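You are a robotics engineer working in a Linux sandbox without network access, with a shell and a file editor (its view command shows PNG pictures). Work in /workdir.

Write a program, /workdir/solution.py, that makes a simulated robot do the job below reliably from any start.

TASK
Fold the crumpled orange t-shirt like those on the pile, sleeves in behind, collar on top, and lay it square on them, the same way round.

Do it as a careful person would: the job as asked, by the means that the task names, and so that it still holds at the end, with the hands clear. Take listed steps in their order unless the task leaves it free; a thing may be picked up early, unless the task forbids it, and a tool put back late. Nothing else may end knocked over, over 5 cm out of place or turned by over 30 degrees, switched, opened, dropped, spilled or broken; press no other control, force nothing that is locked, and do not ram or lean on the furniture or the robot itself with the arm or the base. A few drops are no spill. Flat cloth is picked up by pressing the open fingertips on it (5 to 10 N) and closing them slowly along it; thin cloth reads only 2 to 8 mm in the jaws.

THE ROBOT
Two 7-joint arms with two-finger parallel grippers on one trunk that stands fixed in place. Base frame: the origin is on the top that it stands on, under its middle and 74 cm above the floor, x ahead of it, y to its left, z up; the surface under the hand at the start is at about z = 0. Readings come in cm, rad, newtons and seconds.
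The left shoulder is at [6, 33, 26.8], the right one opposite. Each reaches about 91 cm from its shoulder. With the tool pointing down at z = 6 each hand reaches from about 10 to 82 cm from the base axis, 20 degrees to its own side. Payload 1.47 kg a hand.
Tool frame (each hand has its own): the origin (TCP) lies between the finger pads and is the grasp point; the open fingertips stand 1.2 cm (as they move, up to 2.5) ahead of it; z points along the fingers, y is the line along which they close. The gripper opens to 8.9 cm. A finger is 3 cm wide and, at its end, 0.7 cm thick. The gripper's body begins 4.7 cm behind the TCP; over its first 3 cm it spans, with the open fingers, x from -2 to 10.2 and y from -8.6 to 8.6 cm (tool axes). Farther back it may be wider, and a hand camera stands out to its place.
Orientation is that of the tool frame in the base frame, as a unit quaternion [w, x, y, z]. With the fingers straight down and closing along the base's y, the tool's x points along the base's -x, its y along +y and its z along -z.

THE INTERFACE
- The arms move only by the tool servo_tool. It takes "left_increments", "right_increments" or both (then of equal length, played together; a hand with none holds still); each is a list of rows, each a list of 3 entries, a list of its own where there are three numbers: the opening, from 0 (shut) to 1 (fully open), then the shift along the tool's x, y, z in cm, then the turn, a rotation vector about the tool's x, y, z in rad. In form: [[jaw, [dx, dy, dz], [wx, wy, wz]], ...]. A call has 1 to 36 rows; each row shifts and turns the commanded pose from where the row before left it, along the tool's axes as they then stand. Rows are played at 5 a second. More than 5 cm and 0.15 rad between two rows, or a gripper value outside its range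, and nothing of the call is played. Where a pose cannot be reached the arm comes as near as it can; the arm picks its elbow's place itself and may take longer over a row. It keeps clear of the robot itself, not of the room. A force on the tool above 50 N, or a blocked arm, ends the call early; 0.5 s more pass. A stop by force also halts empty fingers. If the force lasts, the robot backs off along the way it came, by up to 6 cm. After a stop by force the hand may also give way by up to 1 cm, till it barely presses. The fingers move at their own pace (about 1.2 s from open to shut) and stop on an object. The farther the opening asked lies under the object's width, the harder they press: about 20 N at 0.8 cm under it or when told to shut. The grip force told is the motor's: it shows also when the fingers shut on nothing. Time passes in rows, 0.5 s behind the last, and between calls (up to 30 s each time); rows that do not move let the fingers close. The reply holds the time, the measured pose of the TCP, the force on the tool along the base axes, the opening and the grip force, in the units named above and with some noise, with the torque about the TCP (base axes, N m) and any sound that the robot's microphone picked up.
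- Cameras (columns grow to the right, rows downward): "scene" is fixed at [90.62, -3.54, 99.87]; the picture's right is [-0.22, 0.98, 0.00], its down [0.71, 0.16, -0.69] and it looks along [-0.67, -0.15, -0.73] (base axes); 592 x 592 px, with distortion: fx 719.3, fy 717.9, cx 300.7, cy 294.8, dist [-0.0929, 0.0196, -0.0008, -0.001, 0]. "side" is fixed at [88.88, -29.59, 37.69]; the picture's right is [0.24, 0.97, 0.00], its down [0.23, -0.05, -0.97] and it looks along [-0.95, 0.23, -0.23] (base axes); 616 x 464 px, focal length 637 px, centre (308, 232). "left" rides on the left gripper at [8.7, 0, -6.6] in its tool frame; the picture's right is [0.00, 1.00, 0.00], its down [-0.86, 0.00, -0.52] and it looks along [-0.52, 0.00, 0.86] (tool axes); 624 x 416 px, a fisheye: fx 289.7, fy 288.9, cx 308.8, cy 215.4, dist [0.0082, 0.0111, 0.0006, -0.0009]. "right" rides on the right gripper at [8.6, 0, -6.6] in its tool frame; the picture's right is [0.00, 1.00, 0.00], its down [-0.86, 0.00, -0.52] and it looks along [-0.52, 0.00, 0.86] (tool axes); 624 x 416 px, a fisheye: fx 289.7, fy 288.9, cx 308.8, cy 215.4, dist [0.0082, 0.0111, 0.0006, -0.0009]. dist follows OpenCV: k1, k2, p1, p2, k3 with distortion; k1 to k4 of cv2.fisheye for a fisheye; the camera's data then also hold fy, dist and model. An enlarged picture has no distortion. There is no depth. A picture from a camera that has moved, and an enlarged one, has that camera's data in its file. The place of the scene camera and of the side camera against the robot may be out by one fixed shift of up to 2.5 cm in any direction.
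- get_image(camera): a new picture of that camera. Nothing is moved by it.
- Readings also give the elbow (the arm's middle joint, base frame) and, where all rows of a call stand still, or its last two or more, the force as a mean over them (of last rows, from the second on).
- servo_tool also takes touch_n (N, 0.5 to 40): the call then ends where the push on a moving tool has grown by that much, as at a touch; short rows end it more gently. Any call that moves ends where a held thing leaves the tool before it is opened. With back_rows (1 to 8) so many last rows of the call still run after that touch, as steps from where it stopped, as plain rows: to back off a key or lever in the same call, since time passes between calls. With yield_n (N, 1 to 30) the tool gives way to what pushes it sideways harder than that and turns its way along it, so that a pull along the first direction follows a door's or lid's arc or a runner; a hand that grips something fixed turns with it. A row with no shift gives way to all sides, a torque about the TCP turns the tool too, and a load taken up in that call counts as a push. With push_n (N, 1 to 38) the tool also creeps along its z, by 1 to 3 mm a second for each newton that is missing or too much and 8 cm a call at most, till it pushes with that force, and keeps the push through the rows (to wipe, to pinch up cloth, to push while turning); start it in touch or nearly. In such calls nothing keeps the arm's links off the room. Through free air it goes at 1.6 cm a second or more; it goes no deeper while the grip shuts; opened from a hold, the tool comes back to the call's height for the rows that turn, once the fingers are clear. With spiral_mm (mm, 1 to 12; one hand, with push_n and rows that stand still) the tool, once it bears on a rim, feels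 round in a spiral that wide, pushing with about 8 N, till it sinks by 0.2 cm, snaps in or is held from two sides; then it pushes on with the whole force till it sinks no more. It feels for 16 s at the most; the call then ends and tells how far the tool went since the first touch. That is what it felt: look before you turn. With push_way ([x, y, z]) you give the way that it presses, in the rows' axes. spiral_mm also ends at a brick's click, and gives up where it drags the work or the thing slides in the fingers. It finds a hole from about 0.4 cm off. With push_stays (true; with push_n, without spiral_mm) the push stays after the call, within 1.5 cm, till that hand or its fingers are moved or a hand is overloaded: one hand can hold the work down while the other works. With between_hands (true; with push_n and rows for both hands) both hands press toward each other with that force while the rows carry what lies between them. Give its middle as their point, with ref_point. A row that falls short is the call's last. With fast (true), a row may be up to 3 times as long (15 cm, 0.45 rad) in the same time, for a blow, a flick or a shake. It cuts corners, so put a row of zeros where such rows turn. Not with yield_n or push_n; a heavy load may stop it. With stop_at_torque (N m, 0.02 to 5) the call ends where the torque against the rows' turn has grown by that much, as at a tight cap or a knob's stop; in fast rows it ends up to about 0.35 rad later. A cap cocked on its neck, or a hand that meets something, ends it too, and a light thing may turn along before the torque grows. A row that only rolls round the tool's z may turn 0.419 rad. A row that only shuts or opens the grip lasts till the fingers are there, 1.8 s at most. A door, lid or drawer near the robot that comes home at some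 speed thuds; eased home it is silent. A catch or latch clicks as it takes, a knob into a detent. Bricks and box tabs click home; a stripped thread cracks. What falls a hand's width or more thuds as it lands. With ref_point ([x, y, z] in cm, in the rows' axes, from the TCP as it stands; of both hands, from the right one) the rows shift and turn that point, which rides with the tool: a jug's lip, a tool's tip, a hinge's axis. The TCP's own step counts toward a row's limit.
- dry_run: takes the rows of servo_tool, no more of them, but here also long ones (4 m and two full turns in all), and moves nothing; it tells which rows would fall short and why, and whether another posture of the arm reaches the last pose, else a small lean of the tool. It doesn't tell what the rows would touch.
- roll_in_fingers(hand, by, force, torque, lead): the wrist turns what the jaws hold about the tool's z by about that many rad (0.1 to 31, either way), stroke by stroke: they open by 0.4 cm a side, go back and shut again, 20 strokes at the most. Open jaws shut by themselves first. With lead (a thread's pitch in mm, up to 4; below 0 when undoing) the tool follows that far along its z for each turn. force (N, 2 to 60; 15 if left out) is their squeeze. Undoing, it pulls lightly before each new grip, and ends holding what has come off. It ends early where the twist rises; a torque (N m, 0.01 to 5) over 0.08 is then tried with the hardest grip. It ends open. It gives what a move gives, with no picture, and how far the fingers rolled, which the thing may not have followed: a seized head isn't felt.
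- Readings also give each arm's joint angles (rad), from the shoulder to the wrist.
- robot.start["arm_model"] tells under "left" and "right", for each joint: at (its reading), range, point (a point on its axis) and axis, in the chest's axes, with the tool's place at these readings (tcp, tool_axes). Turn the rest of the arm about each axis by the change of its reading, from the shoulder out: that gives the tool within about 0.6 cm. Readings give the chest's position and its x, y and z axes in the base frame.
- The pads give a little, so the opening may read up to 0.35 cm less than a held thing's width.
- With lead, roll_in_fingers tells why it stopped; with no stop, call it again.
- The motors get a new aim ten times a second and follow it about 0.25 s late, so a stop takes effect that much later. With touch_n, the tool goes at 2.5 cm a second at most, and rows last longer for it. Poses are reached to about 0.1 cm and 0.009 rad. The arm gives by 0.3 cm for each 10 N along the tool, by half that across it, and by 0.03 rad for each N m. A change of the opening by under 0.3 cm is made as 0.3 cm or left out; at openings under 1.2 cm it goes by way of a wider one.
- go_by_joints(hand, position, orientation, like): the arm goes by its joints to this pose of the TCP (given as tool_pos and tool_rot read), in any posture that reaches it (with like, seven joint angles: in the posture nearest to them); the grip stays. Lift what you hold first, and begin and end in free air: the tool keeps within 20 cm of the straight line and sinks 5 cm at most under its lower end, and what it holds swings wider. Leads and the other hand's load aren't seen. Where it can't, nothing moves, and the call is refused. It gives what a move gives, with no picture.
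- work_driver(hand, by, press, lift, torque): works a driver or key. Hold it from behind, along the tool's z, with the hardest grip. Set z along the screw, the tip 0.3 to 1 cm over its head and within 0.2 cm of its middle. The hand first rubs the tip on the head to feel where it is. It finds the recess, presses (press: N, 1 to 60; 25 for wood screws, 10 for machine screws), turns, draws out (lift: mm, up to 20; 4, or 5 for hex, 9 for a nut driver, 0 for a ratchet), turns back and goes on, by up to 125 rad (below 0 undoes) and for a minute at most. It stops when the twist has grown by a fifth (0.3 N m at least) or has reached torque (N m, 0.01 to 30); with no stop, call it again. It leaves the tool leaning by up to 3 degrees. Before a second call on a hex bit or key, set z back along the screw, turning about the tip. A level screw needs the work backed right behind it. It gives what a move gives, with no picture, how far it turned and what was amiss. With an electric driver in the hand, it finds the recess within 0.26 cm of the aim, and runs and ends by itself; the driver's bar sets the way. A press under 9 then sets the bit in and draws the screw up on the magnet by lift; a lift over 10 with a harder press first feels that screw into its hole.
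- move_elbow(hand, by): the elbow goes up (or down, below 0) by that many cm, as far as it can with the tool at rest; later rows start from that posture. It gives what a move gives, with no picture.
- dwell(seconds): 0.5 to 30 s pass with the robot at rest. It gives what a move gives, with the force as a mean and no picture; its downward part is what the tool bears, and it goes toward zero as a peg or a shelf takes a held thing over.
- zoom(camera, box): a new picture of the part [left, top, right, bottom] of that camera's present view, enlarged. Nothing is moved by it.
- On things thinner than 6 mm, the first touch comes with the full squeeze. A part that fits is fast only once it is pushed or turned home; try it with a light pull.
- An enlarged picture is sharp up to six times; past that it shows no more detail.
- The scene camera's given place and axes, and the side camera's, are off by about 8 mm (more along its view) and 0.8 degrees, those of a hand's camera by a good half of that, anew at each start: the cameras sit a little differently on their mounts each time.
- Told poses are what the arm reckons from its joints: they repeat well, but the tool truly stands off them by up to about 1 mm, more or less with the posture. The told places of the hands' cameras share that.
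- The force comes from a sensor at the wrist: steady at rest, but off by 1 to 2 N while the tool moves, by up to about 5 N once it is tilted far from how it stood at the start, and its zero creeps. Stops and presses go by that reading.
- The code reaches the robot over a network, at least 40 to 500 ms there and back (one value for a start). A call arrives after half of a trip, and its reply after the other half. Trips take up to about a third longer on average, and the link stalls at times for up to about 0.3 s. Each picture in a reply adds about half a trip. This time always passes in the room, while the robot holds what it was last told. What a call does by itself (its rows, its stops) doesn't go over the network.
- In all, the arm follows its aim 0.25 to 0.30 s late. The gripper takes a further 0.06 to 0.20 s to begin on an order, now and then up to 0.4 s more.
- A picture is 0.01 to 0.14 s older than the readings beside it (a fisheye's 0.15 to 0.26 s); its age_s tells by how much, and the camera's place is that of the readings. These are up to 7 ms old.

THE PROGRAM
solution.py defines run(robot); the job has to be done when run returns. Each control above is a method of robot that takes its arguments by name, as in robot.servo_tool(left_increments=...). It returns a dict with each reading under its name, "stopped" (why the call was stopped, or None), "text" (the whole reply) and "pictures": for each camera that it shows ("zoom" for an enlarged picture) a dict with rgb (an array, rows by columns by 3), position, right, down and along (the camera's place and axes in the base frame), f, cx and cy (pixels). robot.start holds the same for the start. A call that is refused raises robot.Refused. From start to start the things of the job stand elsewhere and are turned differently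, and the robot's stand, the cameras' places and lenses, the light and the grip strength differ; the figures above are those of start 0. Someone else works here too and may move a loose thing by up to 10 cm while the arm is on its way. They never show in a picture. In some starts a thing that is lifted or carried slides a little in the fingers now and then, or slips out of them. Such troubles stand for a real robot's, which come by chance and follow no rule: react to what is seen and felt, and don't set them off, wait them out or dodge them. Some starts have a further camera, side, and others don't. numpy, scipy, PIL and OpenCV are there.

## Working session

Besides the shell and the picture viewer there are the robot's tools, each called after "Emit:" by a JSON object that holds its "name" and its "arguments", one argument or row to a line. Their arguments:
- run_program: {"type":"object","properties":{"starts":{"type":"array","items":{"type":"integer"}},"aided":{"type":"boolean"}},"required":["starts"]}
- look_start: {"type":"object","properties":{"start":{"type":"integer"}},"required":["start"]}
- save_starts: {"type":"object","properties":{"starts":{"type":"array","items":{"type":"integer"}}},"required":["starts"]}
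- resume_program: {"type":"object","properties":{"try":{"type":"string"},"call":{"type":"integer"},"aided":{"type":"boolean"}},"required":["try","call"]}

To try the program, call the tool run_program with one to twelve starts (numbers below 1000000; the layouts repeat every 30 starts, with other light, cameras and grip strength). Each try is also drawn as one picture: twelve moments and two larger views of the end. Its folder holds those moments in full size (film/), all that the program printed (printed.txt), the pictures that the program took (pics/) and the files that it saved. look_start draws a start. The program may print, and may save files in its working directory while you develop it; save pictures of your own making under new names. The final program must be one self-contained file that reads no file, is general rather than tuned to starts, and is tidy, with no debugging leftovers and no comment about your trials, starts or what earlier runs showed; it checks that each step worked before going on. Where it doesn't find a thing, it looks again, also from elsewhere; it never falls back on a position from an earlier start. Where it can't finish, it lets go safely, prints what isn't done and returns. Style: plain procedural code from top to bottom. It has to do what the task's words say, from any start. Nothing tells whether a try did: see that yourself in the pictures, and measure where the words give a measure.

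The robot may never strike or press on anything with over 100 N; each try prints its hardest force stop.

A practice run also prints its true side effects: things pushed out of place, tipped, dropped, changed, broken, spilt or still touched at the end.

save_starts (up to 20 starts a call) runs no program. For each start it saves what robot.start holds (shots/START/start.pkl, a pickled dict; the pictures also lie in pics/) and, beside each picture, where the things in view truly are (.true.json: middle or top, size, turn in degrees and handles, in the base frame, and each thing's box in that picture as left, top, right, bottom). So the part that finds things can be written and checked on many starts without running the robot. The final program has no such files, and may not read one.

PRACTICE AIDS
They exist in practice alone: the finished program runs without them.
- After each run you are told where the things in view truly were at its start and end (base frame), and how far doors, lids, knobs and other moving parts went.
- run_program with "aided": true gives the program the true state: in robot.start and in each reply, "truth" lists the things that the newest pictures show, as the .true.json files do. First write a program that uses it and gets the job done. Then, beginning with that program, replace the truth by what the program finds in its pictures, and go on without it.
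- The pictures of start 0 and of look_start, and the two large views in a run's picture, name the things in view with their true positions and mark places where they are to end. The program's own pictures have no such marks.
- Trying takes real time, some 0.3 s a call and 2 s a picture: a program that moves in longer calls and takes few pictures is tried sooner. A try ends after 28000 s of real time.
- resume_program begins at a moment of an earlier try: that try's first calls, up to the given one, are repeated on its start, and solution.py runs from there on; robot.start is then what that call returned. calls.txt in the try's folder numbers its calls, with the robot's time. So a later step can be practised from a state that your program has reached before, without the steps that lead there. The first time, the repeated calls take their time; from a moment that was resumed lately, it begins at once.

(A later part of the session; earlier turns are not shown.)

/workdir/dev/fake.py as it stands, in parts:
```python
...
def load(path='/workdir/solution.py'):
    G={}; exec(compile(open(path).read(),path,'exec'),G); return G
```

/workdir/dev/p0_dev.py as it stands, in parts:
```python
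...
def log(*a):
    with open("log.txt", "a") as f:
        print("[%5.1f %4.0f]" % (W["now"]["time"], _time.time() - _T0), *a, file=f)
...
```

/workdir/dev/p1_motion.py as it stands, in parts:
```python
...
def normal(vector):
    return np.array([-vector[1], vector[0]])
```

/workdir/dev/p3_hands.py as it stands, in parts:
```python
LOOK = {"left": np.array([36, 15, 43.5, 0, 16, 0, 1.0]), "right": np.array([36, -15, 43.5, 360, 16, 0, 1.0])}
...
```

View /workdir/dev/a.png

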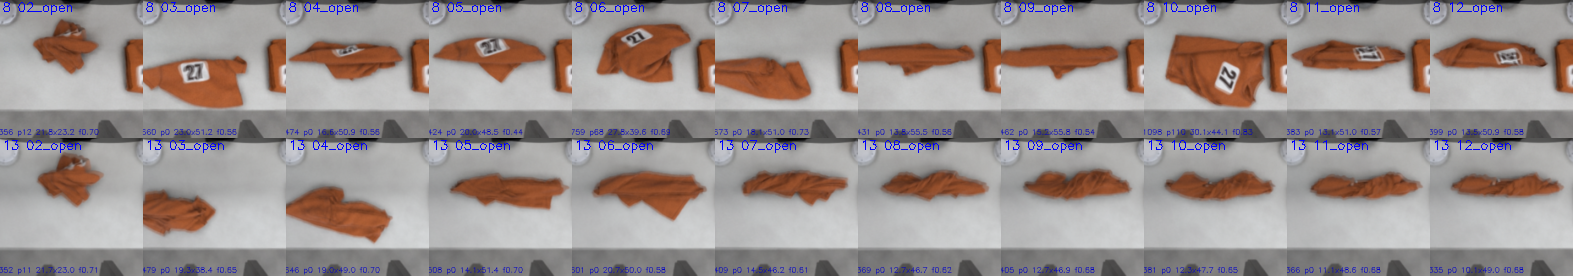

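```bash
cd /workdir; for s in 4 5 6 9; do echo == $s; grep -h "\] pile \|plan slide" runs/030_start$s/log.txt | cut -c1-170; done; grep -c shake dev/p4_*.py; for d in runs/030*; do grep -h "flat?" $d/log.txt | cut -c14-110; done; for d in runs/0[12]*_start*; do grep -h "\] pile {" $d/log.txt 2>/dev/null | sed 's/.*middle.: \[\([^]]*\)\].*/\1/' | tr '\n' '|'; echo $d; done | grep '|.*|' | head -40
```

```text
== 4
[ 18.9   41] pile {'middle': [9.18, -51.47], 'along': [1.0, 0.02], 'width': 20.5, 'length': 22.69, 'fill': 0.92, 'top': 3.91, 'mark': [5.23, -50.81]}
[283.9 3429] pile {'middle': [9.15, -51.48], 'along': [1.0, 0.02], 'width': 20.5, 'length': 22.74, 'fill': 0.92, 'top': 3.88, 'mark': [5.21, -50.88]}
[283.9 3430]   plan slide 2.3 it2 bend 4.2  [ -6. -53.   0. 181. -12.  -0.   1.]
[304.9 3469] pile {'middle': [32.28, -51.5], 'along': [1.0, 0.03], 'width': 20.48, 'length': 22.95, 'fill': 0.91, 'top': 3.97, 'mark': [28.3, -50.91]}
[304.9 3470]   plan slide 2.9 it1 bend 0.0  [ 33. -66.   0.  91.   0. -12.   1.]
[325.6 3510] pile {'middle': [30.52, -34.1], 'along': [0.98, 0.2], 'width': 20.65, 'length': 22.9, 'fill': 0.91, 'top': 3.91, 'mark': [26.49, -33.98]}
[371.4 4105] pile {'middle': [29.36, -33.61], 'along': [0.98, 0.18], 'width': 24.33, 'length': 21.46, 'fill': 0.84, 'top': 7.98, 'mark': [25.43, -36.24]}
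[371.4 4107]   plan slide 2.9 it0 bend 0.0  [ 30. -20.   0. 271.  -0.  12.   1.]
[392.1 4296] pile {'middle': [27.71, -52.84], 'along': [1.0, -0.08], 'width': 24.91, 'length': 22.43, 'fill': 0.84, 'top': 6.88, 'mark': [23.08, -54.09]}
[392.1 4296]   plan slide 2.6 it0 bend 0.0  [ 43. -54.   0. 181.  12.   0.   1.]
[412.4 4415] pile {'middle': [8.46, -54.91], 'along': [1.0, -0.04], 'width': 23.9, 'length': 22.55, 'fill': 0.85, 'top': 7.73, 'mark': [3.55, -56.84]}
== 5
== 6
[ 21.4   46] pile {'middle': [13.51, -57.21], 'along': [1.0, 0.02], 'width': 20.45, 'length': 22.54, 'fill': 0.92, 'top': 4.06, 'mark': [9.5, -56.47]}
[254.5 3047] pile {'middle': [13.5, -57.0], 'along': [1.0, -0.0], 'width': 20.25, 'length': 22.75, 'fill': 0.93, 'top': 3.87, 'mark': [9.5, -56.49]}
[254.5 3047]   plan slide 2.5 it0 bend 0.0  [ -2. -58.   0. 180. -12.   0.   1.]
[278.0 3091] pile {'middle': [31.29, -57.24], 'along': [1.0, 0.02], 'width': 20.45, 'length': 22.99, 'fill': 0.91, 'top': 3.91, 'mark': [27.32, -56.51]}
[278.0 3091]   plan slide 4.6 it0 bend 0.0  [ 31. -72.   0.  90.  -0. -12.   1.]
[302.4 3140] pile {'middle': [30.8, -33.7], 'along': [0.99, 0.16], 'width': 20.88, 'length': 22.98, 'fill': 0.9, 'top': 3.68, 'mark': [26.74, -33.35]}
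[360.1 3726] pile {'middle': [28.75, -32.54], 'along': [0.98, 0.18], 'width': 25.76, 'length': 22.81, 'fill': 0.81, 'top': 7.18, 'mark': [24.84, -33.38]}
[360.1 3728]   plan slide 2.5 it0 bend 0.0  [ 31. -19.   0. 270.   0.  12.   1.]
[385.4 4002] pile {'middle': [26.39, -54.91], 'along': [1.0, -0.09], 'width': 26.82, 'length': 22.94, 'fill': 0.79, 'top': 6.81, 'mark': [22.23, -54.91]}
[385.4 4002]   plan slide 5.0 it0 bend 0.0  [ 42. -56.   0. 180.  12.  -0.   1.]
[408.3 4113] pile {'middle': [12.62, -56.0], 'along': [1.0, -0.0], 'width': 24.75, 'length': 23.0, 'fill': 0.83, 'top': 7.28, 'mark': [8.23, -56.01]}
== 9
[ 20.7   59] pile {'middle': [13.62, -56.38], 'along': [1.0, -0.0], 'width': 20.5, 'length': 22.5, 'fill': 0.93, 'top': 4.39, 'mark': [9.62, -55.8]}
[311.4 4156] pile {'middle': [13.62, -56.25], 'along': [1.0, -0.0], 'width': 20.25, 'length': 22.5, 'fill': 0.93, 'top': 4.63, 'mark': [9.67, -55.85]}
[311.4 4156]   plan slide 2.5 it0 bend 0.0  [ -2. -58.   0. 180. -12.   0.   1.]
[333.0 4200] pile {'middle': [32.02, -56.14], 'along': [1.0, 0.03], 'width': 20.68, 'length': 22.97, 'fill': 0.91, 'top': 4.35, 'mark': [28.02, -55.76]}
[333.0 4200]   plan slide 4.6 it0 bend 0.0  [ 32. -71.   0.  90.  -0. -12.   1.]
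[356.5 4248] pile {'middle': [31.16, -33.98], 'along': [0.99, 0.17], 'width': 20.9, 'length': 22.89, 'fill': 0.9, 'top': 4.35, 'mark': [27.03, -33.84]}
[408.5 4777] pile {'middle': [29.25, -33.92], 'along': [0.98, 0.18], 'width': 24.83, 'length': 21.66, 'fill': 0.82, 'top': 8.02, 'mark': [25.05, -34.85]}
[408.5 4779]   plan slide 2.8 it0 bend 0.0  [ 31. -19.   0. 270.   0.  12.   1.]
[431.7 4927] pile {'middle': [27.02, -55.46], 'along': [0.99, -0.11], 'width': 23.72, 'length': 21.61, 'fill': 0.85, 'top': 7.92, 'mark': [22.66, -54.71]}
[431.7 4928]   plan slide 5.0 it0 bend 0.0  [ 42. -57.   0. 180.  12.  -0.   1.]
[448.9 4960] pile {'middle': [27.86, -55.37], 'along': [0.99, -0.14], 'width': 23.23, 'length': 22.13, 'fill': 0.85, 'top': 7.73, 'mark': [23.68, -54.98]}
[448.9 4960]   plan slide 5.0 it0 bend 0.0  [ 43. -57.   0. 180.  12.  -0.   1.]
[469.6 5031] pile {'middle': [12.95, -56.38], 'along': [1.0, -0.07], 'width': 23.07, 'length': 22.34, 'fill': 0.86, 'top': 7.89, 'mark': [8.35, -56.47]}
dev/p4_029.py:0
dev/p4_030.py:0
dev/p4_036.py:0
dev/p4_041.py:0
dev/p4_e1.py:0
dev/p4_foldhold.py:0
dev/p4_old.py:0
dev/p4_spread.py:0
dev/p4_steps.py:0
  flat? area 782 length 26.9 neck 1.20 [  6.9 -11.4] sleeves [21.3 27.8] shoulders [14.7  0.2] bo
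  flat? area 1542 length 44.2 neck 0.15 [50.4 -4.2] sleeves [20.8 22.2] shoulders [20.2 19.9] bod
  flat? area 1162 length 41.3 neck 0.77 [52.6 -4. ] sleeves [20.6 17.1] shoulders [0. 0.] body [[
  flat? area 1526 length 45.2 neck 0.36 [ 7.4 -3.1] sleeves [20.2 17.8] shoulders [19.4 18. ] bod
  flat? area 1467 length 43.4 neck 0.45 [ 8.8 -2.9] sleeves [21.1 18.1] shoulders [19.6 18.2] bod
  flat? area 1455 length 42.5 neck 0.48 [ 9.2 -3.2] sleeves [20.9 18.4] shoulders [19.5 17.5] bod
  flat? area 1036 length 32.2 neck 1.20 [11.4  8.5] sleeves [26.1 23.4] shoulders [15.7 18. ] bod
  flat? area 1559 length 44.8 neck 0.13 [50.4 -1.8] sleeves [23.6 21.1] shoulders [18.3 17.8] bod
  flat? area 1157 length 35.1 neck 1.03 [15.   0.2] sleeves [24.3 26.6] shoulders [0. 0.] body [[
  flat? area 1458 length 43.0 neck 0.40 [10.5 -0.1] sleeves [21.7 21.3] shoulders [16.4 18.5] bod
  flat? area 913 length 26.0 neck 1.20 [ 9.2 -3. ] sleeves [25.8 25.8] shoulders [25.  16.9] body
  flat? area 1537 length 44.6 neck 0.15 [48.7 -3.1] sleeves [20.5 22.4] shoulders [20.6 19.3] bod
  flat? area 1167 length 39.2 neck 0.43 [35.1 17.9] sleeves [22.1 16.5] shoulders [21.3 11.2] bod
  flat? area 1539 length 45.9 neck 0.36 [53.3 -7.3] sleeves [18.8 20. ] shoulders [19.  18.6] bod
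  flat? area 1328 length 40.6 neck 0.51 [37.9 23.4] sleeves [22.  16.7] shoulders [21.5 11.9] bod
  flat? area 1617 length 46.0 neck 0.31 [8.6 2.5] sleeves [25.6 18.3] shoulders [19.2 18.4] body 
  flat? area 1568 length 43.8 neck 0.26 [10.   1.7] sleeves [22.5 19. ] shoulders [19.2 19. ] bod
  flat? area 1233 length 35.3 neck 1.08 [ 18.1 -11.7] sleeves [25.5 28.5] shoulders [16.6 28.6] b
  flat? area 1580 length 46.2 neck 0.13 [13.  -3.8] sleeves [22.2 20.7] shoulders [17.1 18.9] bod
  flat? area 780 length 22.3 neck 1.20 [ 4.6 -2.7] sleeves [24.9 25. ] shoulders [16.5 24.6] body
  flat? area 1394 length 41.5 neck 0.32 [48.6 -4.8] sleeves [20.1 19.9] shoulders [20.3 13.7] bod
  flat? area 1419 length 40.6 neck 0.29 [45.7 -1.5] sleeves [20.1 22.5] shoulders [20.  17.3] bod
  flat? area 1093 length 30.9 neck 1.20 [14.8 -6.7] sleeves [24.3 26.4] shoulders [18.1 17.7] bod
  flat? area 1576 length 45.4 neck 0.15 [12.7 -6.9] sleeves [21.1 20.2] shoulders [19.7 19.4] bod
[ 18.6   37] pile {'middle': array([ 14.875, -52.375]), 'along': array([ 1.000000e+00, -6.123234e-17]), 'width': 20.5, 'length': 23.0, 'fill': 0.9166224814422057, 'top': np.float64(3.739639514494347), 'mark': array([ 10.7243559 , -51.90658033]), 'rough': {'middle': array([ 14.8219205 , -51.76528501]), 'along': array([0.999406  , 0.03446227]), 'width': 21.3, 'length': 23.6}}|[ 24.5   49] pile {'middle': array([ 14.875, -52.375]), 'along': array([ 1.000000e+00, -6.123234e-17]), 'width': 20.5, 'length': 23.0, 'fill': 0.9170201484623541, 'top': np.float64(3.742126480069371), 'mark': array([ 10.71758187, -51.90605815]), 'rough': {'middle': array([ 14.81514647, -51.76476282]), 'along': array([0.999406  , 0.03446228]), 'width': 21.3, 'length': 23.6}}|[ 51.4   95] pile {'middle': array([ 27.71927834, -44.959198  ]), 'along':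 array([ 0.08662962, -0.99624059]), 'width': 28.350479125976562, 'length': 23.185190200805664, 'fill': 0.8661231635545664, 'top': np.float64(3.8534342519809295), 'mark': array([ 26.70204872, -42.70358922]), 'rough': {'middle': array([ 26.90679293, -46.79847381]), 'along': array([ 0.04993761, -0.99875234]), 'width': 21.3, 'length': 23.6}}|[ 64.4  119] pile {'middle': array([ 28.83168411, -45.06682968]), 'along': array([ 0.0995037 , -0.99503719]), 'width': 28.40955352783203, 'length': 22.98659896850586, 'fill': 0.8662384452227484, 'top': np.float64(3.9927833812921385), 'mark': array([ 27.79795228, -42.8540382 ]), 'rough': {'middle': array([ 28.05370326, -46.94605377]), 'along': array([ 0.06237829, -0.99805258]), 'width': 21.3, 'length': 23.6}}|[ 89.3  167] pile {'middle': array([ 17.28172493, -51.56916046]), 'along': array([0.9974587 , 0.07124705]), 'width': 21.125385284423828, 'length': 24.52743148803711, 'fill': 0.9047789190724919, 'top': np.float64(4.007606953497778), 'mark': array([ 12.49739119, -51.59139069]), 'rough': {'middle': array([ 16.57704367, -51.18342543]), 'along': array([0.99503719, 0.09950372]), 'width': 21.3, 'length': 23.6}}|runs/015_start19
[ 17.1   33] pile {'middle': array([  9.16317177, -51.47826385]), 'along': array([0.99971667, 0.02380278]), 'width': 20.50616455078125, 'length': 22.725770950317383, 'fill': 0.9154681472563267, 'top': np.float64(3.896900887214999), 'mark': array([  5.22746304, -50.81209051]), 'rough': {'middle': array([  9.32746304, -50.81209051]), 'along': array([ 1.0000000e+00, -2.4492936e-16]), 'width': 21.3, 'length': 23.6}}|[ 23.5   46] pile {'middle': array([  9.16005516, -51.47238541]), 'along': array([0.99971667, 0.02380278]), 'width': 20.482358932495117, 'length': 22.731721878051758, 'fill': 0.917231860606228, 'top': np.float64(3.930596866510223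), 'mark': array([  5.21431022, -50.81575354]), 'rough': {'middle': array([  9.31431022, -50.81575354]), 'along': array([ 1.0000000e+00, -2.4492936e-16]), 'width': 21.3, 'length': 23.6}}|[ 50.7   97] pile {'middle': array([ 26.13262177, -44.44359589]), 'along': array([-0.99388373, -0.11043153]), 'width': 23.302583694458008, 'length': 26.643136978149414, 'fill': 0.8636290674531426, 'top': np.float64(3.7466115717043142), 'mark': array([ 27.27164761, -42.02215785]), 'rough': {'middle': array([ 23.18954728, -42.40485475]), 'along': array([-0.99563423, -0.09334071]), 'width': 21.3, 'length': 23.6}}|[ 63.9  122] pile {'middle': array([ 25.59653664, -44.46534729]), 'along': array([-0.99503719, -0.0995037 ]), 'width': 23.18560791015625, 'length': 26.86724853515625, 'fill': 0.8645585901328462, 'top': np.float64(3.9292811855293035), 'mark': array([ 26.94290284, -42.13583241]), 'rough': {'middle': array([ 22.86080252, -42.51852931]), 'along': array([-0.99563423, -0.09334071]), 'width': 21.3, 'length': 23.6}}|[ 83.9  171] pile {'middle': array([ 30.23463058, -47.33093262]), 'along': array([0.99589321, 0.09053575]), 'width': 20.507373809814453, 'length': 27.139118194580078, 'fill': 0.9162440559127905, 'top': np.float64(3.8272622504393574), 'mark': array([ 28.4168441 , -46.68224298]), 'rough': {'middle': array([ 32.50000624, -46.31104638]), 'along': array([0.99589321, 0.09053575]), 'width': 21.3, 'length': 23.6}}|runs/015_start4
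[ 18.5   35] pile {'middle': array([  4.15717888, -57.35527802]), 'along': array([0.99976379, 0.021734  ]), 'width': 20.69082260131836, 'length': 22.760984420776367, 'fill': 0.9130607139191916, 'top': np.float64(3.4602372389407154), 'mark': array([  0.13627987, -56.77377958]), 'rough': {'middle': array([  4.23627987, -56.77377958]), 'along': array([ 1.0000000e+00, -2.4492936e-16]), 'width': 21.3, 'length': 23.6}}|[ 24.8   47] pile {'middle': array([  4.25, -57.25]), 'along': array([ 1.000000e+00, -6.123234e-17]), 'width': 20.25, 'length': 22.75, 'fill': 0.925654592321259, 'top': np.float64(3.565893791534981), 'mark': array([  0.17654787, -56.73502169]), 'rough': {'middle': array([  4.27427199, -56.59843088]), 'along': array([0.99944491, 0.03331483]), 'width': 21.3, 'length': 23.6}}|[ 91.7  175] pile {'middle': array([  6.02794075, -57.51176071]), 'along': array([ 0.99705448, -0.07669662]), 'width': 23.508216857910156, 'length': 26.11589813232422, 'fill': 0.8703033999881622, 'top': np.float64(3.464303906850825), 'mark': array([  0.2945572 , -58.05467335]), 'rough': {'middle': array([  4.3945572 , -58.05467335]), 'along': array([ 1.0000000e+00, -2.4492936e-16]), 'width': 21.3, 'length': 23.6}}|runs/015_start5
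[ 21.1   37] pile {'middle': array([ 13.50237656, -57.22250366]), 'along': array([0.99970269, 0.02438299]), 'width': 20.44521141052246, 'length': 22.54214859008789, 'fill': 0.9165909184234223, 'top': np.float64(4.056771811467619), 'mark': array([  9.50531086, -56.4719811 ]), 'rough': {'middle': array([ 13.60531086, -56.4719811 ]), 'along': array([ 1.0000000e+00, -2.4492936e-16]), 'width': 21.3, 'length': 23.6}}|[ 31.0   54] pile {'middle': array([ 13.40257931, -57.11605453]), 'along': array([0.99975318, 0.02221674]), 'width': 20.6616268157959, 'length': 22.766664505004883, 'fill': 0.9154514530453084, 'top': np.float64(3.730305412931111), 'mark': array([  9.4868958 , -56.47969114]), 'rough': {'middle': array([ 13.58461992, -56.34310035]), 'along': array([0.99944491, 0.03331483]), 'width': 21.3, 'length': 23.6}}|[109.1  191] pile {'middle': array([ 14.37499809, -56.74999237]), 'along': array([1., 0.]), 'width': 21.749996185302734, 'length': 24.999996185302734, 'fill': 0.8970117884514307, 'top': np.float64(4.3722924119232935), 'mark': array([  9.18360494, -56.94764223]), 'rough': {'middle': array([ 13.28360494, -56.94764223]), 'along': array([ 1.0000000e+00, -2.4492936e-16]), 'width': 21.3, 'length': 23.6}}|runs/015_start6
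14.87, -52.38|14.88, -52.38|31.5, -53.38|30.47, -42.55|31.64, -42.68|32.09, -51.2|14.25, -52.71|runs/016_start19
8.88, -51.58|8.88, -51.38|32.38, -52.0|31.25, -42.01|30.83, -42.09|31.34, -48.12|7.38, -49.62|runs/016_start4
4.16, -57.36|4.25, -57.25|29.62, -57.62|28.88, -42.98|28.59, -43.01|29.39, -53.86|3.19, -54.5|runs/016_start5
13.62, -57.12|13.4, -57.12|32.25, -56.38|32.27, -43.14|31.17, -42.98|31.41, -55.0|13.0, -55.0|runs/016_start6
9.0, -52.75|8.99, -52.75|31.0, -51.88|30.58, -42.25|31.62, -42.62|30.81, -50.59|10.41, -51.42|runs/029_start11
14.88, -52.38|14.84, -52.16|31.29, -52.51|29.99, -42.42|28.36, -44.96|28.0, -50.56|14.33, -52.85|runs/029_start19
30.75, 32.62|30.87, 32.62|31.44, 32.27|runs/029_start2
30.0, 31.75|30.04, 31.92|30.48, 32.47|runs/029_start31
30.38, 42.5|30.5, 42.5|runs/029_start44grep: runs/030_start5/log.txt: No such file or directory
```

```bash
cd /workdir; ls runs/030_start4 | head -30 | tr '\n' ' '; ls runs/030_start4/pics | tail -3; sed -n '/392.1 4296\]   plan slide/,$p' runs/030_start4/log.txt | cut -c1-140; python3 - <<'E'
import cv2,numpy as np
ims=[cv2.imread(f'/workdir/runs/030_start{s}/film.png') for s in (4,6,9)]
cv2.imwrite('/workdir/dev/a.png',np.vstack([i[600:] for i in ims]))
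E
```

```text
calls.txt film film.png log.txt pics printed.txt solution.py state02.pkl state03.pkl state04.pkl state05.pkl state08.pkl state11.pkl state12.pkl state13.pkl state14.pkl v01_pile.png v02_open.png v03_open.png v04_open.png v05_open.png v06_face.png v07_face.png v08_open.png v09_face.png v10_face.png v11_open.png v12_one_side.png v13_both_sides.png v14_halved.png 219_right.png
222_right.json
222_right.png
[392.1 4296]   plan slide 2.6 it0 bend 0.0  [ 43. -54.   0. 181.  12.   0.   1.]
[395.0 4300]     l [36.0, 15.0, 43.5, 0.0, 15.9, -0.1] g8.88 F[0.2, 0.0, -0.5] q[0.4, -0.1, 0.03, 1.45, 0.13, 2.04, -2.66] r [43.1, -54.0, 1
[396.2 4301]     r [43.1, -54.0, 6.3, 181.6, 11.9, 0.3] g7.88 F[0.3, 0.0, 0.3] q[-0.38, 0.21, -0.09, 2.19, -0.1, 0.93, -0.43]
[400.1 4306]     r [43.1, -54.0, -0.5, 181.6, 11.9, 0.3] g7.92 F[0.2, 0.0, 1.0] q[-0.39, 0.36, -0.09, 2.22, -0.1, 0.75, -0.42]
[400.1 4306]     !! stopped in row 16 (right hand): the force on the tool changed by as much as was asked; the commanded pose now lies on th
[404.8 4391]     r [21.9, -54.4, -0.1, 181.3, 12.1, 0.2] g7.92 F[1.1, 0.8, 0.2] q[-0.56, -0.09, -0.29, 2.83, -0.36, 0.56, -0.55]
[406.4 4402]     r [24.0, -54.3, 13.0, 181.3, 12.1, 0.5] g7.88 F[0.2, -0.1, -0.2] q[-0.51, -0.44, -0.23, 2.66, -0.27, 1.09, -0.59]
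[406.4 4402]   pile look 5.0 it0 bend 0.0  [  3. -59.  37. 180. -16.   0.   1.]
[408.8 4406]     l [36.0, 15.0, 43.5, 0.0, 15.9, -0.1] g8.88 F[0.3, -0.1, -0.3] q[0.4, -0.1, 0.03, 1.45, 0.13, 2.04, -2.66] r [3.1, -59.3, 3
[411.2 4412]     l [36.0, 15.0, 43.5, 0.0, 15.9, -0.1] g8.88 F[0.3, 0.2, -0.4] q[0.4, -0.1, 0.03, 1.45, 0.13, 2.04, -2.66] r [3.2, -47.3, 37
[412.4 4415] pile {'middle': [8.46, -54.91], 'along': [1.0, -0.04], 'width': 23.9, 'length': 22.55, 'fill': 0.85, 'top': 7.73, 'mark': [3.55
[412.4 4415]   back 4.6 it0 bend 0.0 
[416.7 4421]     l [36.0, 15.0, 43.5, 0.0, 15.9, -0.1] g8.88 F[0.1, -0.2, -0.3] q[0.4, -0.1, 0.03, 1.45, 0.13, 2.04, -2.66] r [35.9, -15.0, 
```

View /workdir/dev/a.png

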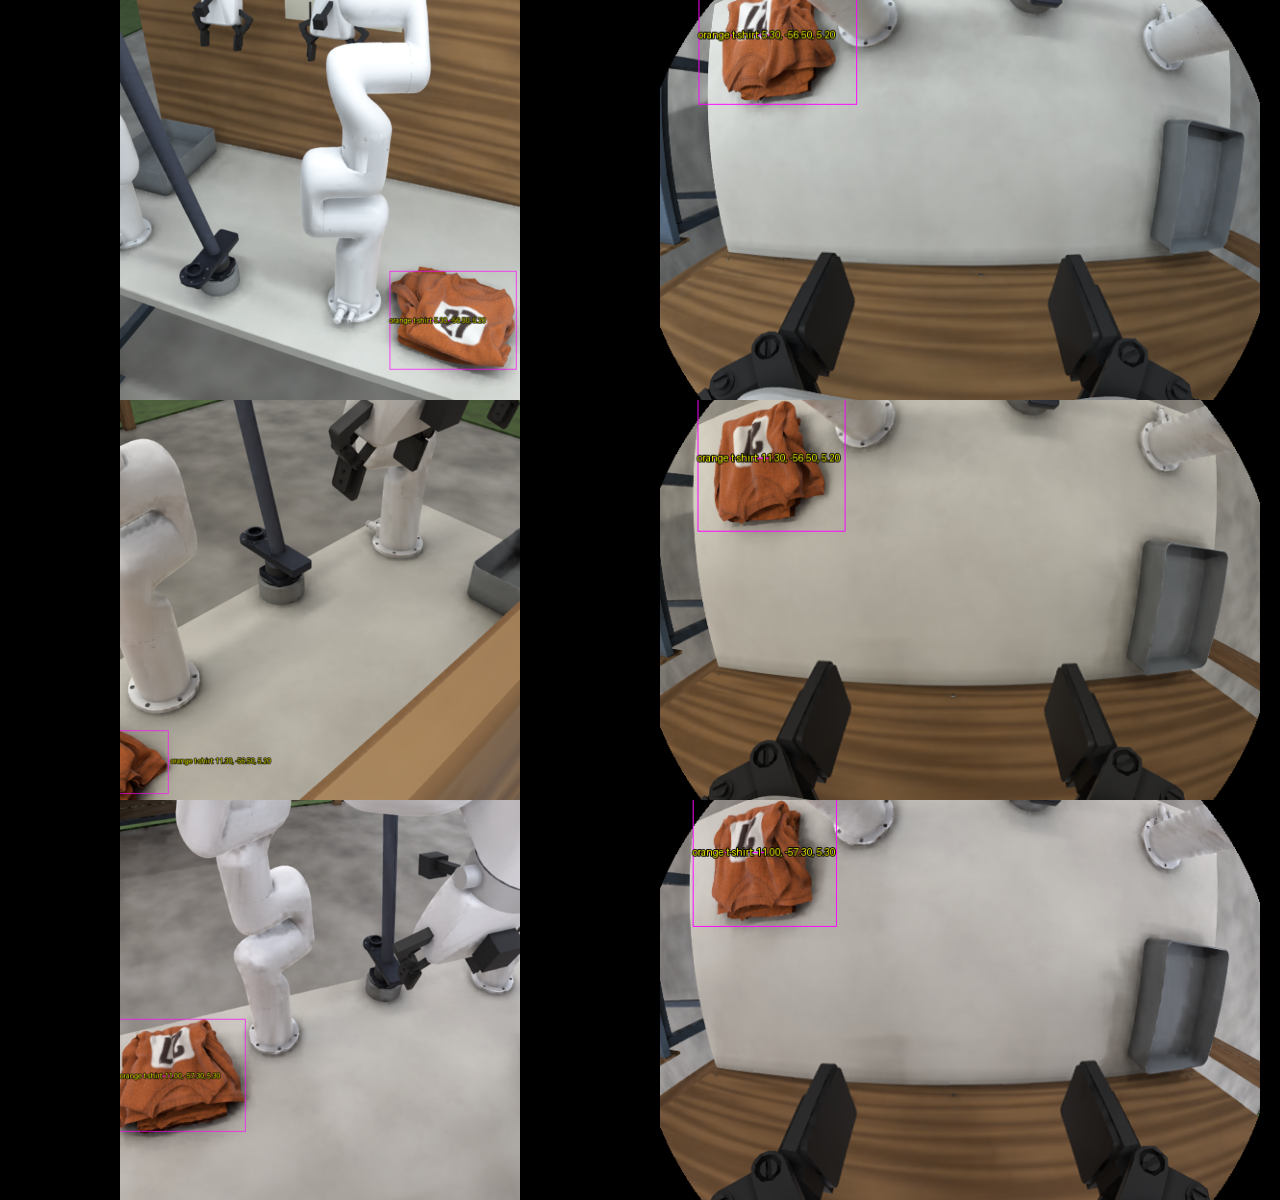

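```bash
cd /workdir; cat > /tmp/h.py <<'E'
import glob,re,numpy as np
out=[]
for f in sorted(glob.glob('/workdir/runs/0[23]*_start*/log.txt')):
    look=None
    for l in open(f):
        if ' LOOK ' in l: look=l
        if '  hems [(' in l and look and 'own_corners' in look:
            try:
                h=eval(l[l.index('hems')+5:l.index('corners')].replace('np.float64',''))
                t=eval(look[look.index("{'own_corners'"):])
            except Exception as e: continue
            area=int(re.search(r'area (\d+)',look)[1]); H=np.array(t['own_corners'])[:2,:2]
            m,a,b=h[0]; e=min(max(np.linalg.norm(H[0]-a),np.linalg.norm(H[1]-b)),max(np.linalg.norm(H[1]-a),np.linalg.norm(H[0]-b)))
            out.append((m,area,round(e,1),f.split('/')[3]))
for o in sorted(set(out)):
    if 2.4<o[0]<5: print(*o)
E
python3 /tmp/h.py; cat > /tmp/k.py <<'E'
import sys,glob,numpy as np,cv2
sys.path.insert(0,'/workdir/dev'); import fake
G=fake.load(); PL=G['PLACES']; normal=G['normal']
def sticks(mask,box):
    off=PL[mask]-box['middle']; r=[]
    for out in (normal(box['along']),-normal(box['along']),-box['along'],box['along']):
        rows=np.round(off@normal(out)); reach=[(off@out)[rows==k].max() for k in np.unique(rows)]
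        r.append(max(reach)-np.median(reach))
    return np.round(r,1)
ims=[]
for f in sorted(glob.glob('/workdir/runs/0[34]*_start*/v*_halved.png')):
    im=cv2.imread(f)[:,:,::-1]; v=np.ones(G['MAP_SHAPE']+(3,),np.float32); v[100:335,165:455]=im[:235]/190
    m=G['ndimage'].binary_fill_holes(G['orange'](v))&(np.abs(PL[...,1])<19)&(PL[...,0]<56)
    m=G['blobs'](G['ndimage'].binary_opening(m),100)[0]; b=G['box_of'](m,np.array([1.,0]))
    print(f.split('/')[3],'%.1f x %.1f f%.2f'%(b['width'],b['length'],b['fill']),sticks(m,b))
    r,c=((b['middle']-G['MAP_FROM'])/.25).astype(int); t=cv2.resize((np.pad(v,((60,60),(60,60),(0,0)))[r:r+120,c:c+120,::-1]*190).astype(np.uint8),(200,200)); cv2.putText(t,f.split('/')[3][:3]+'_'+f.split('/')[3][9:],(2,12),0,.45,(255,0,0)); ims.append(t)
while len(ims)%7: ims.append(ims[0]*0)
cv2.imwrite('/workdir/dev/a.png',np.vstack([np.hstack(ims[i:i+7]) for i in range(0,len(ims),7)]))
E
python3 /tmp/k.py
```

```text
2.6 1168 40.5 029_start13
2.7 925 2.7 029_start5
3.3 1059 33.5 029_start34
3.3 1098 40.1 030_start8
3.4 899 31.9 029_start31
3.5 808 6.2 029_start36
3.5 901 7.6 029_start36
3.7 827 26.3 029_start31
3.7 874 26.3 029_start13
3.7 914 22.2 029_start15
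3.9 816 27.8 029_start33
4.3 803 32.7 030_start9
030_start0 24.8 x 22.9 f0.89 [0.4 0.7 0.3 0.8]
030_start12 22.9 x 23.3 f0.83 [0.5 1.2 1.8 0.5]
030_start15 24.7 x 23.5 f0.86 [0.8 1.5 0.4 1. ]
030_start17 25.0 x 22.5 f0.82 [1.  1.8 1.  0.5]
030_start3 24.7 x 23.3 f0.86 [1.  1.  0.3 1.1]
030_start4 21.7 x 22.5 f0.91 [0.4 0.2 0.7 0.4]
030_start6 21.8 x 25.0 f0.91 [0.  0.8 0.8 0.2]
030_start7 26.2 x 23.5 f0.81 [2.  1.5 0.2 1. ]
030_start9 20.7 x 23.3 f0.87 [0.4 0.4 1.3 0.6]
033_start15 21.9 x 23.2 f0.86 [1.5 0.2 0.4 1.4]
034_start15 21.2 x 23.8 f0.89 [0.3 0.6 0.3 1.1]
036_start15 22.6 x 25.6 f0.84 [1.2 1.2 0.3 1.3]
037_start15 20.8 x 24.4 f0.91 [0.2 0.2 0.2 1.3]
038_start15 20.3 x 25.6 f0.90 [0.1 0.3 0.4 1.4]
039_start15 20.2 x 22.5 f0.91 [0.3 0.3 0.2 1.1]
040_start15 21.2 x 24.1 f0.90 [0.4 0.4 0.1 1.1]
041_start15 21.3 x 23.3 f0.90 [0.2 0.6 0.1 1.3]
042_start15 20.8 x 23.0 f0.90 [0.2 0.2 0.2 1.2]
```

View /workdir/dev/a.png

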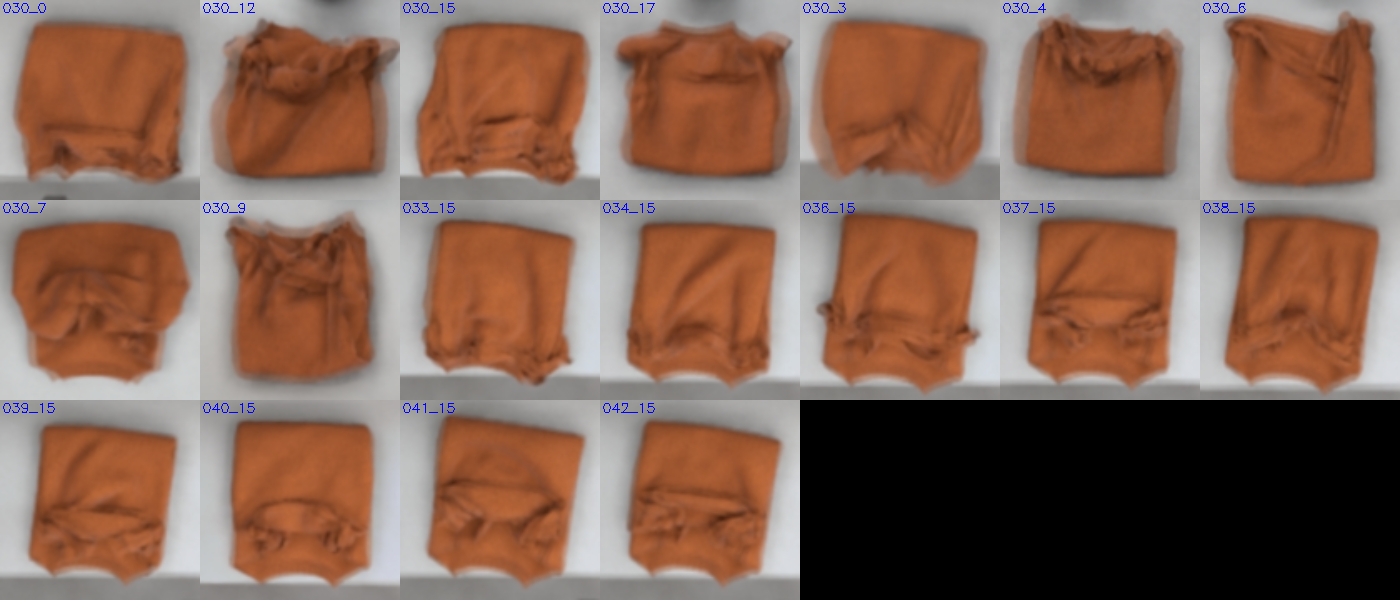

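```bash
cd /workdir; grep -h "!!" runs/029*/log.txt runs/030*/log.txt | sed 's/^\[[^]]*\] *//; s/row [0-9]*//' | cut -c1-90 | sort | uniq -c | sort -rn | head; grep -l "left the tool" runs/0*/log.txt; grep -n 'P\[\|P\.' dev/p1_motion.py dev/p2_view.py dev/p3_hands.py | cut -c1-170; cat dev/fake.py | head -60
```

```text
     92 !! stopped in  (right hand): the force on the tool changed by as much as was asked; the co
     75 !! stopped in  (left hand): the force on the tool changed by as much as was asked; the com
      1 !! stopped in  (right hand): the held thing left the tool; the commanded pose is now the m
      1 !! stopped in  (right hand): the arm was blocked (arm near the robot's body); the commande
      1 !! stopped in  (left hand): the arm was blocked (arm near the robot's body); the commanded
      1 !! right hand out of reach, approached as far as the arm can:  (row 4: the arm would meet 
runs/006_start7/log.txt
runs/006_start8/log.txt
runs/015_start5/log.txt
runs/015_start6/log.txt
runs/016_start5/log.txt
runs/029_start19/log.txt
runs/039_start15/log.txt
dev/p3_hands.py:40:    grip = grip_at(edge, inward, opening, height, P["scoop margin"] - abs(slant) / 40)
dev/p3_hands.py:130:    shares = np.linspace(0, 1 - 1.4 / FULL_OPENING / route[2][6], P["closing"] + 1)[1:]
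dev/p3_hands.py:138:    stack = max(down[2] - 1.5 * np.sin(np.radians(np.hypot(*down[4:6]))) - P["floor"], 0)
dev/p3_hands.py:178:        here = changed(pose_of(hand), jaw=max(W["jaw"][hand], P["release"]))
"""Kinematic stand-in for the robot, to shake out errors before a real try."""
import pickle, sys, json, os, numpy as np
from scipy.spatial.transform import Rotation as Rot
class Fake:
    class Refused(Exception): pass
    def __init__(s,G,sid):
        s.G=G; s.start=pickle.load(open(f'/workdir/shots/{sid}/start.pkl','rb'))
        s.start['truth']=json.load(open(f'/workdir/shots/{sid}/pics/000_scene.true.json'))['things']; s.now=dict(s.start); s.pics=None
    def servo_tool(s,**k):
        G=s.G; n=dict(s.now)
        if 'touch_n' in k and 'left_increments' in k and 'right_increments' in k:
            n_=int(np.clip(31.9-(G['pose_of']('left')[1]-G['pose_of']('right')[1]),2,5)); k={a:(b[:n_] if a.endswith('ments') else b) for a,b in k.items()}
        for h in G['HANDS']:
            rows=k.get(h+'_increments')
            if not rows: continue
            assert len(rows)<=36
            if 'push_n' in k and all(np.linalg.norm(x[1])<1e-6 for x in rows):
                n[h+'_tool_pos']=list(np.array(n[h+'_tool_pos'])-[0,0,0.75])
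            p=np.array(n[h+'_tool_pos'],float); r=Rot.from_quat(np.roll(n[h+'_tool_rot'],-1)); path=[]
            for j,d,w in rows:
                f=3 if k.get('fast') else 1
                assert np.linalg.norm(d)<=5*f and np.linalg.norm(w)<=0.15*f+1e-9 and 0<=j<=1,(d,w,j)
                p=p+r.apply(d); r=r*Rot.from_rotvec(w)
                up=r.apply([0,0,-1]); lean=up[:2]/max(np.hypot(*up[:2]),1e-9)*np.degrees(np.arccos(np.clip(up[2],-1,1)))
                a=Rot.from_rotvec(np.radians([lean[1],-lean[0],0])).apply(r.apply([0,1,0]))
                path.append(np.r_[p+r.apply([0,0,2.45]),np.degrees(np.arctan2(-a[0],a[1])),lean,j])
            q,miss=G['follow'](h,np.array(n[h+'_joint angles']),np.array(path)[None])
            s.worst=max(getattr(s,'worst',0),miss.max()); s.q6=min(getattr(s,'q6',9),q[0,:,5].min()); s.sw=max(getattr(s,'sw',0),abs(q[0,:,2]).max()); n[h+'_joint angles']=q[0,-1].tolist(); n[h+'_tool_pos']=p.tolist(); n[h+'_tool_rot']=np.roll(r.as_quat(),1).tolist(); n[h+'_finger_gap']=max(0.35,8.88*j); T=len(rows)*0.2+0.7
        n['time']+=T; n['text']=''; n['stopped']='touch' if 'touch_n' in k else None; s.now=n; return n
    def go_by_joints(s,hand,position,orientation,like):
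        G=s.G; n=dict(s.now); q,_=G['follow'](hand,np.array(like,float),np.tile(G['LOOK'][hand],(1,4,1))); n[hand+'_joint angles']=q[0,-1].tolist(); n[hand+'_tool_pos']=position; n[hand+'_tool_rot']=orientation; s.now=n; return n
    def dwell(s,seconds): return s.now
    def get_image(s,camera):
        return dict(s.now,pictures=s.pics or s.start['pictures'],truth=s.start['truth'])
def load(path='/workdir/solution.py'):
    G={}; exec(compile(open(path).read(),path,'exec'),G); return G
```

```bash
cd /workdir; grep -B7 -A3 "arm was blocked" runs/030_start2/log.txt | cut -c1-260; grep -l "arm was blocked" runs/029*/log.txt runs/030*/log.txt;  grep -B5 -A2 "arm was blocked" runs/029*/log.txt | cut -c1-290; grep -B3 -A2 "left the tool" runs/029_start19/log.txt runs/039*/log.txt -h | cut -c1-260
```

```text
[177.7 2778]     l [42.1, 15.2, 0.3, -3.1, -0.4, 0.4] g4.23 F[-1.6, 0.2, 6.4] q[0.55, 0.18, -0.08, 2.51, 0.04, 0.45, -2.77] r [6.6, 15.0, 0.5, 177.0, 9.2, -0.9] g2.88 F[0.4, -1.9, 7.6] q[0.67, 0.54, 0.82, 2.2, -0.4, 0.6, 1.8]
[179.6 2813]     l [42.0, 13.1, 0.5, -2.7, -0.7, 0.1] g0.57 F[-0.4, 1.7, 6.1] q[0.58, 0.2, -0.07, 2.48, 0.02, 0.46, -2.7] r [6.7, 13.8, 0.5, 177.1, 8.9, -1.3] g0.48 F[-0.2, 1.1, 7.4] q[0.65, 0.5, 0.83, 2.25, -0.39, 0.57, 1.8]
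[179.6 2813]   plan carry 2.4 it0 bend 0.0 
[182.6 2894]     l [40.7, 1.0, 1.6, -3.3, 0.8, -24.5] g0.51 F[-0.5, 0.0, 0.6] q[0.86, 0.55, 0.01, 1.85, -0.3, 1.11, -2.14] r [5.9, 5.3, 1.7, 176.9, 32.6, -15.1] g0.45 F[-1.1, -1.4, 1.0] q[-0.13, 0.6, 1.31, 2.69, 0.18, 0.29, 1.01]
[182.6 2894]   plan release 0.9 it1 bend 1.5 Rmast 0.9@2
[184.1 2929]     l [40.6, 0.1, 1.6, -3.2, 1.1, -24.4] g4.05 F[-0.5, 0.3, 0.1] q[0.86, 0.57, 0.02, 1.82, -0.29, 1.12, -2.14] r [5.9, 4.4, 1.7, 176.7, 32.8, -15.0] g3.96 F[-1.6, -1.7, 0.6] q[-0.17, 0.6, 1.34, 2.71, 0.18, 0.29, 1.0]
[184.1 2929]     !! right hand out of reach, approached as far as the arm can: row 4 (row 4: the arm would meet the robot's body; short by 0.7 cm and 0.017 rad)
[184.1 2929]     !! stopped in row 4 (right hand): the arm was blocked (arm near the robot's body); the commanded pose is now the measured one
[184.1 2929]   back 2.8 it1 bend 1.2 
[187.7 2997]     l [36.0, 15.0, 43.5, 0.0, 15.9, 0.0] g8.88 F[-0.2, 0.4, -0.5] q[0.48, -0.1, -0.04, 1.45, 0.13, 2.04, -2.66] r [35.9, -15.0, 43.5, 359.9, 16.0, -0.2] g8.88 F[-0.7, -0.8, 0.0] q[-0.52, 1.08, 2.32, 1.37, -0.7, 2.37, -1.64]
[191.2 3071] LOOK 12 one_side area 1237 print 0 call 92 {'middle': [24.88, -7.64], 'along': [-1.0, 0.09], 'width': 33.17, 'length': 46.64, 'fill': 0.8} {'own_corners': [[4.9, -16.4, 0.2], [4.8, 8.5, 2.6], [41.5, -0.8, 0.9], [33.4, -21.0, 0.1]], 'neck': [47.8, 
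runs/029_start5/log.txt
runs/030_start2/log.txt
runs/029_start5/log.txt-[120.8 1158]     l [15.9, 15.2, 1.5, 306.8, 6.6, -8.8] g4.42 F[0.1, -0.5, 0.3] q[0.22, -0.53, 1.01, 2.96, 0.68, 0.82, 2.77] r [40.6, -15.1, 1.2, 306.8, 0.2, 0.2] g4.51 F[-0.2, -0.1, 0.2] q[0.36, 0.13, 0.11, 2.54, -0.03, 0.48, -1.71]
runs/029_start5/log.txt-[122.0 1170]     l [15.8, 15.4, 0.6, 306.8, 6.4, -8.7] g4.42 F[0.2, -0.9, 0.1] q[0.2, -0.49, 1.03, 2.97, 0.69, 0.77, 2.78] r [40.7, -15.1, 0.3, 306.8, 0.2, 0.2] g4.51 F[-0.1, 0.2, 2.2] q[0.36, 0.15, 0.11, 2.54, -0.04, 0.45, -1.71]
runs/029_start5/log.txt-[130.0 1309]     l [15.9, 15.2, 0.6, 306.5, 6.8, -8.6] g0.48 F[-1.1, -1.7, 6.9] q[0.18, -0.48, 1.04, 2.96, 0.68, 0.76, 2.77] r [40.8, -15.1, 0.5, 306.5, -0.2, -0.2] g0.77 F[-0.8, 0.3, 7.3] q[0.36, 0.15, 0.11, 2.54, -0.04, 0.45, -1.7]
runs/029_start5/log.txt-[130.0 1309]   plan carry 4.5 it0 bend 0.0 
runs/029_start5/log.txt-[130.7 1323]     l [16.0, 15.2, 0.6, 306.5, 7.0, -8.5] g0.48 F[-0.1, -0.3, 2.3] q[0.18, -0.48, 1.03, 2.96, 0.68, 0.77, 2.76] r [40.8, -15.0, 0.5, 306.5, -0.1, -0.2] g0.70 F[-0.3, -0.4, 2.6] q[0.36, 0.15, 0.11, 2.54, -0.04, 0.45, -1.71]
runs/029_start5/log.txt:[130.7 1323]     !! stopped in row 1 (left hand): the arm was blocked (arm near the robot's body); the commanded pose is now the measured one
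runs/029_start5/log.txt-[130.7 1323]   plan release 3.9 it0 bend 0.0 
runs/029_start5/log.txt-[133.4 1353]     l [15.9, 15.2, 8.5, 306.4, 6.7, -8.3] g4.03 F[0.4, -0.5, 0.3] q[0.3, -0.82, 0.79, 2.89, 0.58, 1.19, 2.75] r [40.8, -15.0, 8.4, 306.5, -0.2, -0.2] g4.03 F[0.0, -0.4, 0.1] q[0.35, -0.07, 0.12, 2.5, 0.02, 0.71, -1.74]
[300.9 2571]     r [-0.8, -54.2, -0.4, 182.0, -11.0, -0.4] g7.48 F[0.4, 1.0, 6.9] q[-0.91, -1.05, -1.56, 2.93, -1.22, 1.0, -1.29]
[300.9 2571]     !! stopped in row 17 (right hand): the force on the tool changed by as much as was asked; the commanded pose now lies on the row's line, as far along as 
[301.7 2573]     r [-0.4, -54.0, -0.2, 181.8, -11.8, -0.1] g8.00 F[0.4, -0.7, -0.7] q[-0.93, -1.06, -1.54, 2.94, -1.21, 1.01, -1.31]
[301.7 2573]     !! stopped in row 2 (right hand): the held thing left the tool; the commanded pose is now the measured one
[305.9 2582]     r [18.2, -53.5, 0.0, 181.7, -11.2, -0.4] g8.00 F[0.3, -0.4, 0.0] q[-0.2, -0.89, -1.51, 3.02, -1.3, 0.73, -0.46]
[307.3 2584]     r [16.1, -53.5, 13.0, 181.8, -11.5, 0.3] g8.00 F[0.7, -0.6, -0.6] q[-0.46, -1.32, -0.87, 2.95, -0.72, 1.28, -0.66]
--
[306.2  870]     l [27.4, 49.4, 5.9, 272.4, -0.8, 23.2] g4.08 F[-0.2, -0.6, 6.2] q[-0.74, -0.15, -0.13, 2.66, 0.3, 0.96, 0.53] r [28.1, 35.4, 6.0, 92.9, 0.8, -17.0] g4.08 F[-0.2, -0.3, 2.8] q[1.16, 0.81, 0.09, 1.38, 0.08, 0.68, 2.69]
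[308.9  908]     l [27.5, 49.4, 5.7, 272.7, -1.0, 22.5] g3.84 F[-2.0, 0.1, 15.7] q[-0.74, -0.16, -0.12, 2.67, 0.31, 0.94, 0.54] r [28.0, 35.9, 5.5, 92.8, 1.0, -17.1] g4.12 F[-1.5, -2.1, 9.5] q[1.17, 0.83, 0.09, 1.36, 0.08, 0.68, 2.69]
[309.9  920]     l [27.4, 49.1, 8.1, 272.6, -1.2, 22.7] g4.00 F[0.5, 0.0, -1.0] q[-0.75, -0.23, -0.12, 2.66, 0.28, 1.02, 0.57] r [28.1, 35.6, 7.8, 92.7, 0.7, -16.6] g3.96 F[0.4, 0.2, 0.0] q[1.17, 0.79, 0.08, 1.35, 0.08, 0.74, 2.7]
[309.9  920]     !! stopped in row 1 (left hand): the held thing left the tool; the commanded pose is now the measured one
[309.9  922] patted {'own_corners': [[20.6, 34.2, 6.1], [21.1, 53.1, 3.6], [32.8, 46.5, 5.0], [34.1, 37.9, 5.0]], 'neck': [27.3, 43.0, 8.0], 'top_z': 10.1, 'lies_open': 0.23, 'centre': [31.3, 42.7, 5.7]}
[310.9  934]     l [27.5, 46.8, 5.9, 272.6, -0.8, 22.9] g4.04 F[-0.7, 0.1, 5.5] q[-0.71, -0.22, -0.1, 2.73, 0.32, 0.94, 0.58] r [27.9, 37.9, 5.9, 92.7, 0.8, -16.7] g3.96 F[-0.3, 0.2, 2.6] q[1.2, 0.9, 0.08, 1.21, 0.07, 0.76, 2.71]
[313.1  963]     l [27.5, 46.8, 5.7, 272.6, -0.4, 22.6] g4.12 F[-2.4, 1.5, 12.4] q[-0.71, -0.21, -0.1, 2.73, 0.32, 0.93, 0.58] r [27.8, 38.2, 5.5, 92.9, 1.0, -16.8] g4.12 F[-1.8, -3.9, 10.5] q[1.2, 0.92, 0.08, 1.19, 0.07, 0.76, 2.71]
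[314.2  972]     l [27.4, 46.6, 8.2, 272.6, -0.8, 22.8] g4.00 F[0.4, 0.0, -0.9] q[-0.72, -0.3, -0.1, 2.72, 0.3, 1.02, 0.61] r [27.9, 38.2, 7.9, 92.8, 0.7, -16.7] g3.96 F[0.4, 0.2, 0.2] q[1.2, 0.88, 0.07, 1.18, 0.07, 0.81, 2.72]
[314.2  972]     !! stopped in row 1 (left hand): the held thing left the tool; the commanded pose is now the measured one
[314.2  974] patted {'own_corners': [[20.5, 34.2, 6.0], [20.7, 52.8, 3.9], [32.9, 46.5, 5.1], [34.1, 37.8, 5.1]], 'neck': [26.6, 42.6, 6.7], 'top_z': 10.5, 'lies_open': 0.23, 'centre': [31.4, 42.7, 5.6]}
[316.0  988]     l [36.4, 49.7, 5.7, 272.6, -0.8, 23.0] g4.00 F[0.3, -0.2, 1.5] q[-0.64, 0.05, -0.06, 2.44, 0.4, 0.94, 0.64] r [37.0, 35.7, 5.7, 92.8, 0.8, -16.7] g3.96 F[0.3, 0.9, 1.6] q[1.06, 0.98, 0.08, 1.07, 0.1, 0.84, 2.56]
[318.8 1021]     l [36.6, 49.7, 5.4, 272.9, -1.5, 22.2] g4.04 F[-1.1, 2.6, 12.2] q[-0.64, 0.05, -0.05, 2.46, 0.4, 0.91, 0.64] r [37.1, 36.1, 5.3, 92.8, 0.8, -16.7] g4.04 F[-0.9, -5.0, 11.1] q[1.07, 1.0, 0.08, 1.04, 0.11, 0.85, 2.56]
[319.9 1032]     l [36.4, 49.3, 8.0, 272.8, -1.0, 22.8] g3.88 F[0.4, 0.1, -0.8] q[-0.63, -0.01, -0.06, 2.44, 0.38, 1.0, 0.67] r [37.0, 36.0, 7.9, 92.8, 0.7, -16.7] g3.96 F[0.4, 0.1, -0.2] q[1.07, 0.97, 0.07, 1.03, 0.1, 0.89, 2.57]
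[319.9 1032]     !! stopped in row 1 (left hand): the held thing left the tool; the commanded pose is now the measured one
[319.9 1033] patted {'own_corners': [[20.5, 34.2, 6.0], [20.7, 52.8, 3.9], [32.9, 46.5, 5.1], [34.2, 37.9, 5.0]], 'neck': [33.5, 43.2, 7.2], 'top_z': 9.9, 'lies_open': 0.23, 'centre': [31.9, 42.7, 5.7]}
[321.7 1040]     l [36.4, 49.7, 14.6, 272.8, -1.0, 22.9] g3.88 F[0.5, 0.1, -0.6] q[-0.64, -0.13, -0.07, 2.36, 0.32, 1.19, 0.74] r [37.0, 35.7, 14.7, 92.7, 0.7, -16.6] g3.96 F[0.4, 0.1, -0.2] q[1.07, 0.9, 0.06, 0.96, 0.1, 1.03, 2.59]
```

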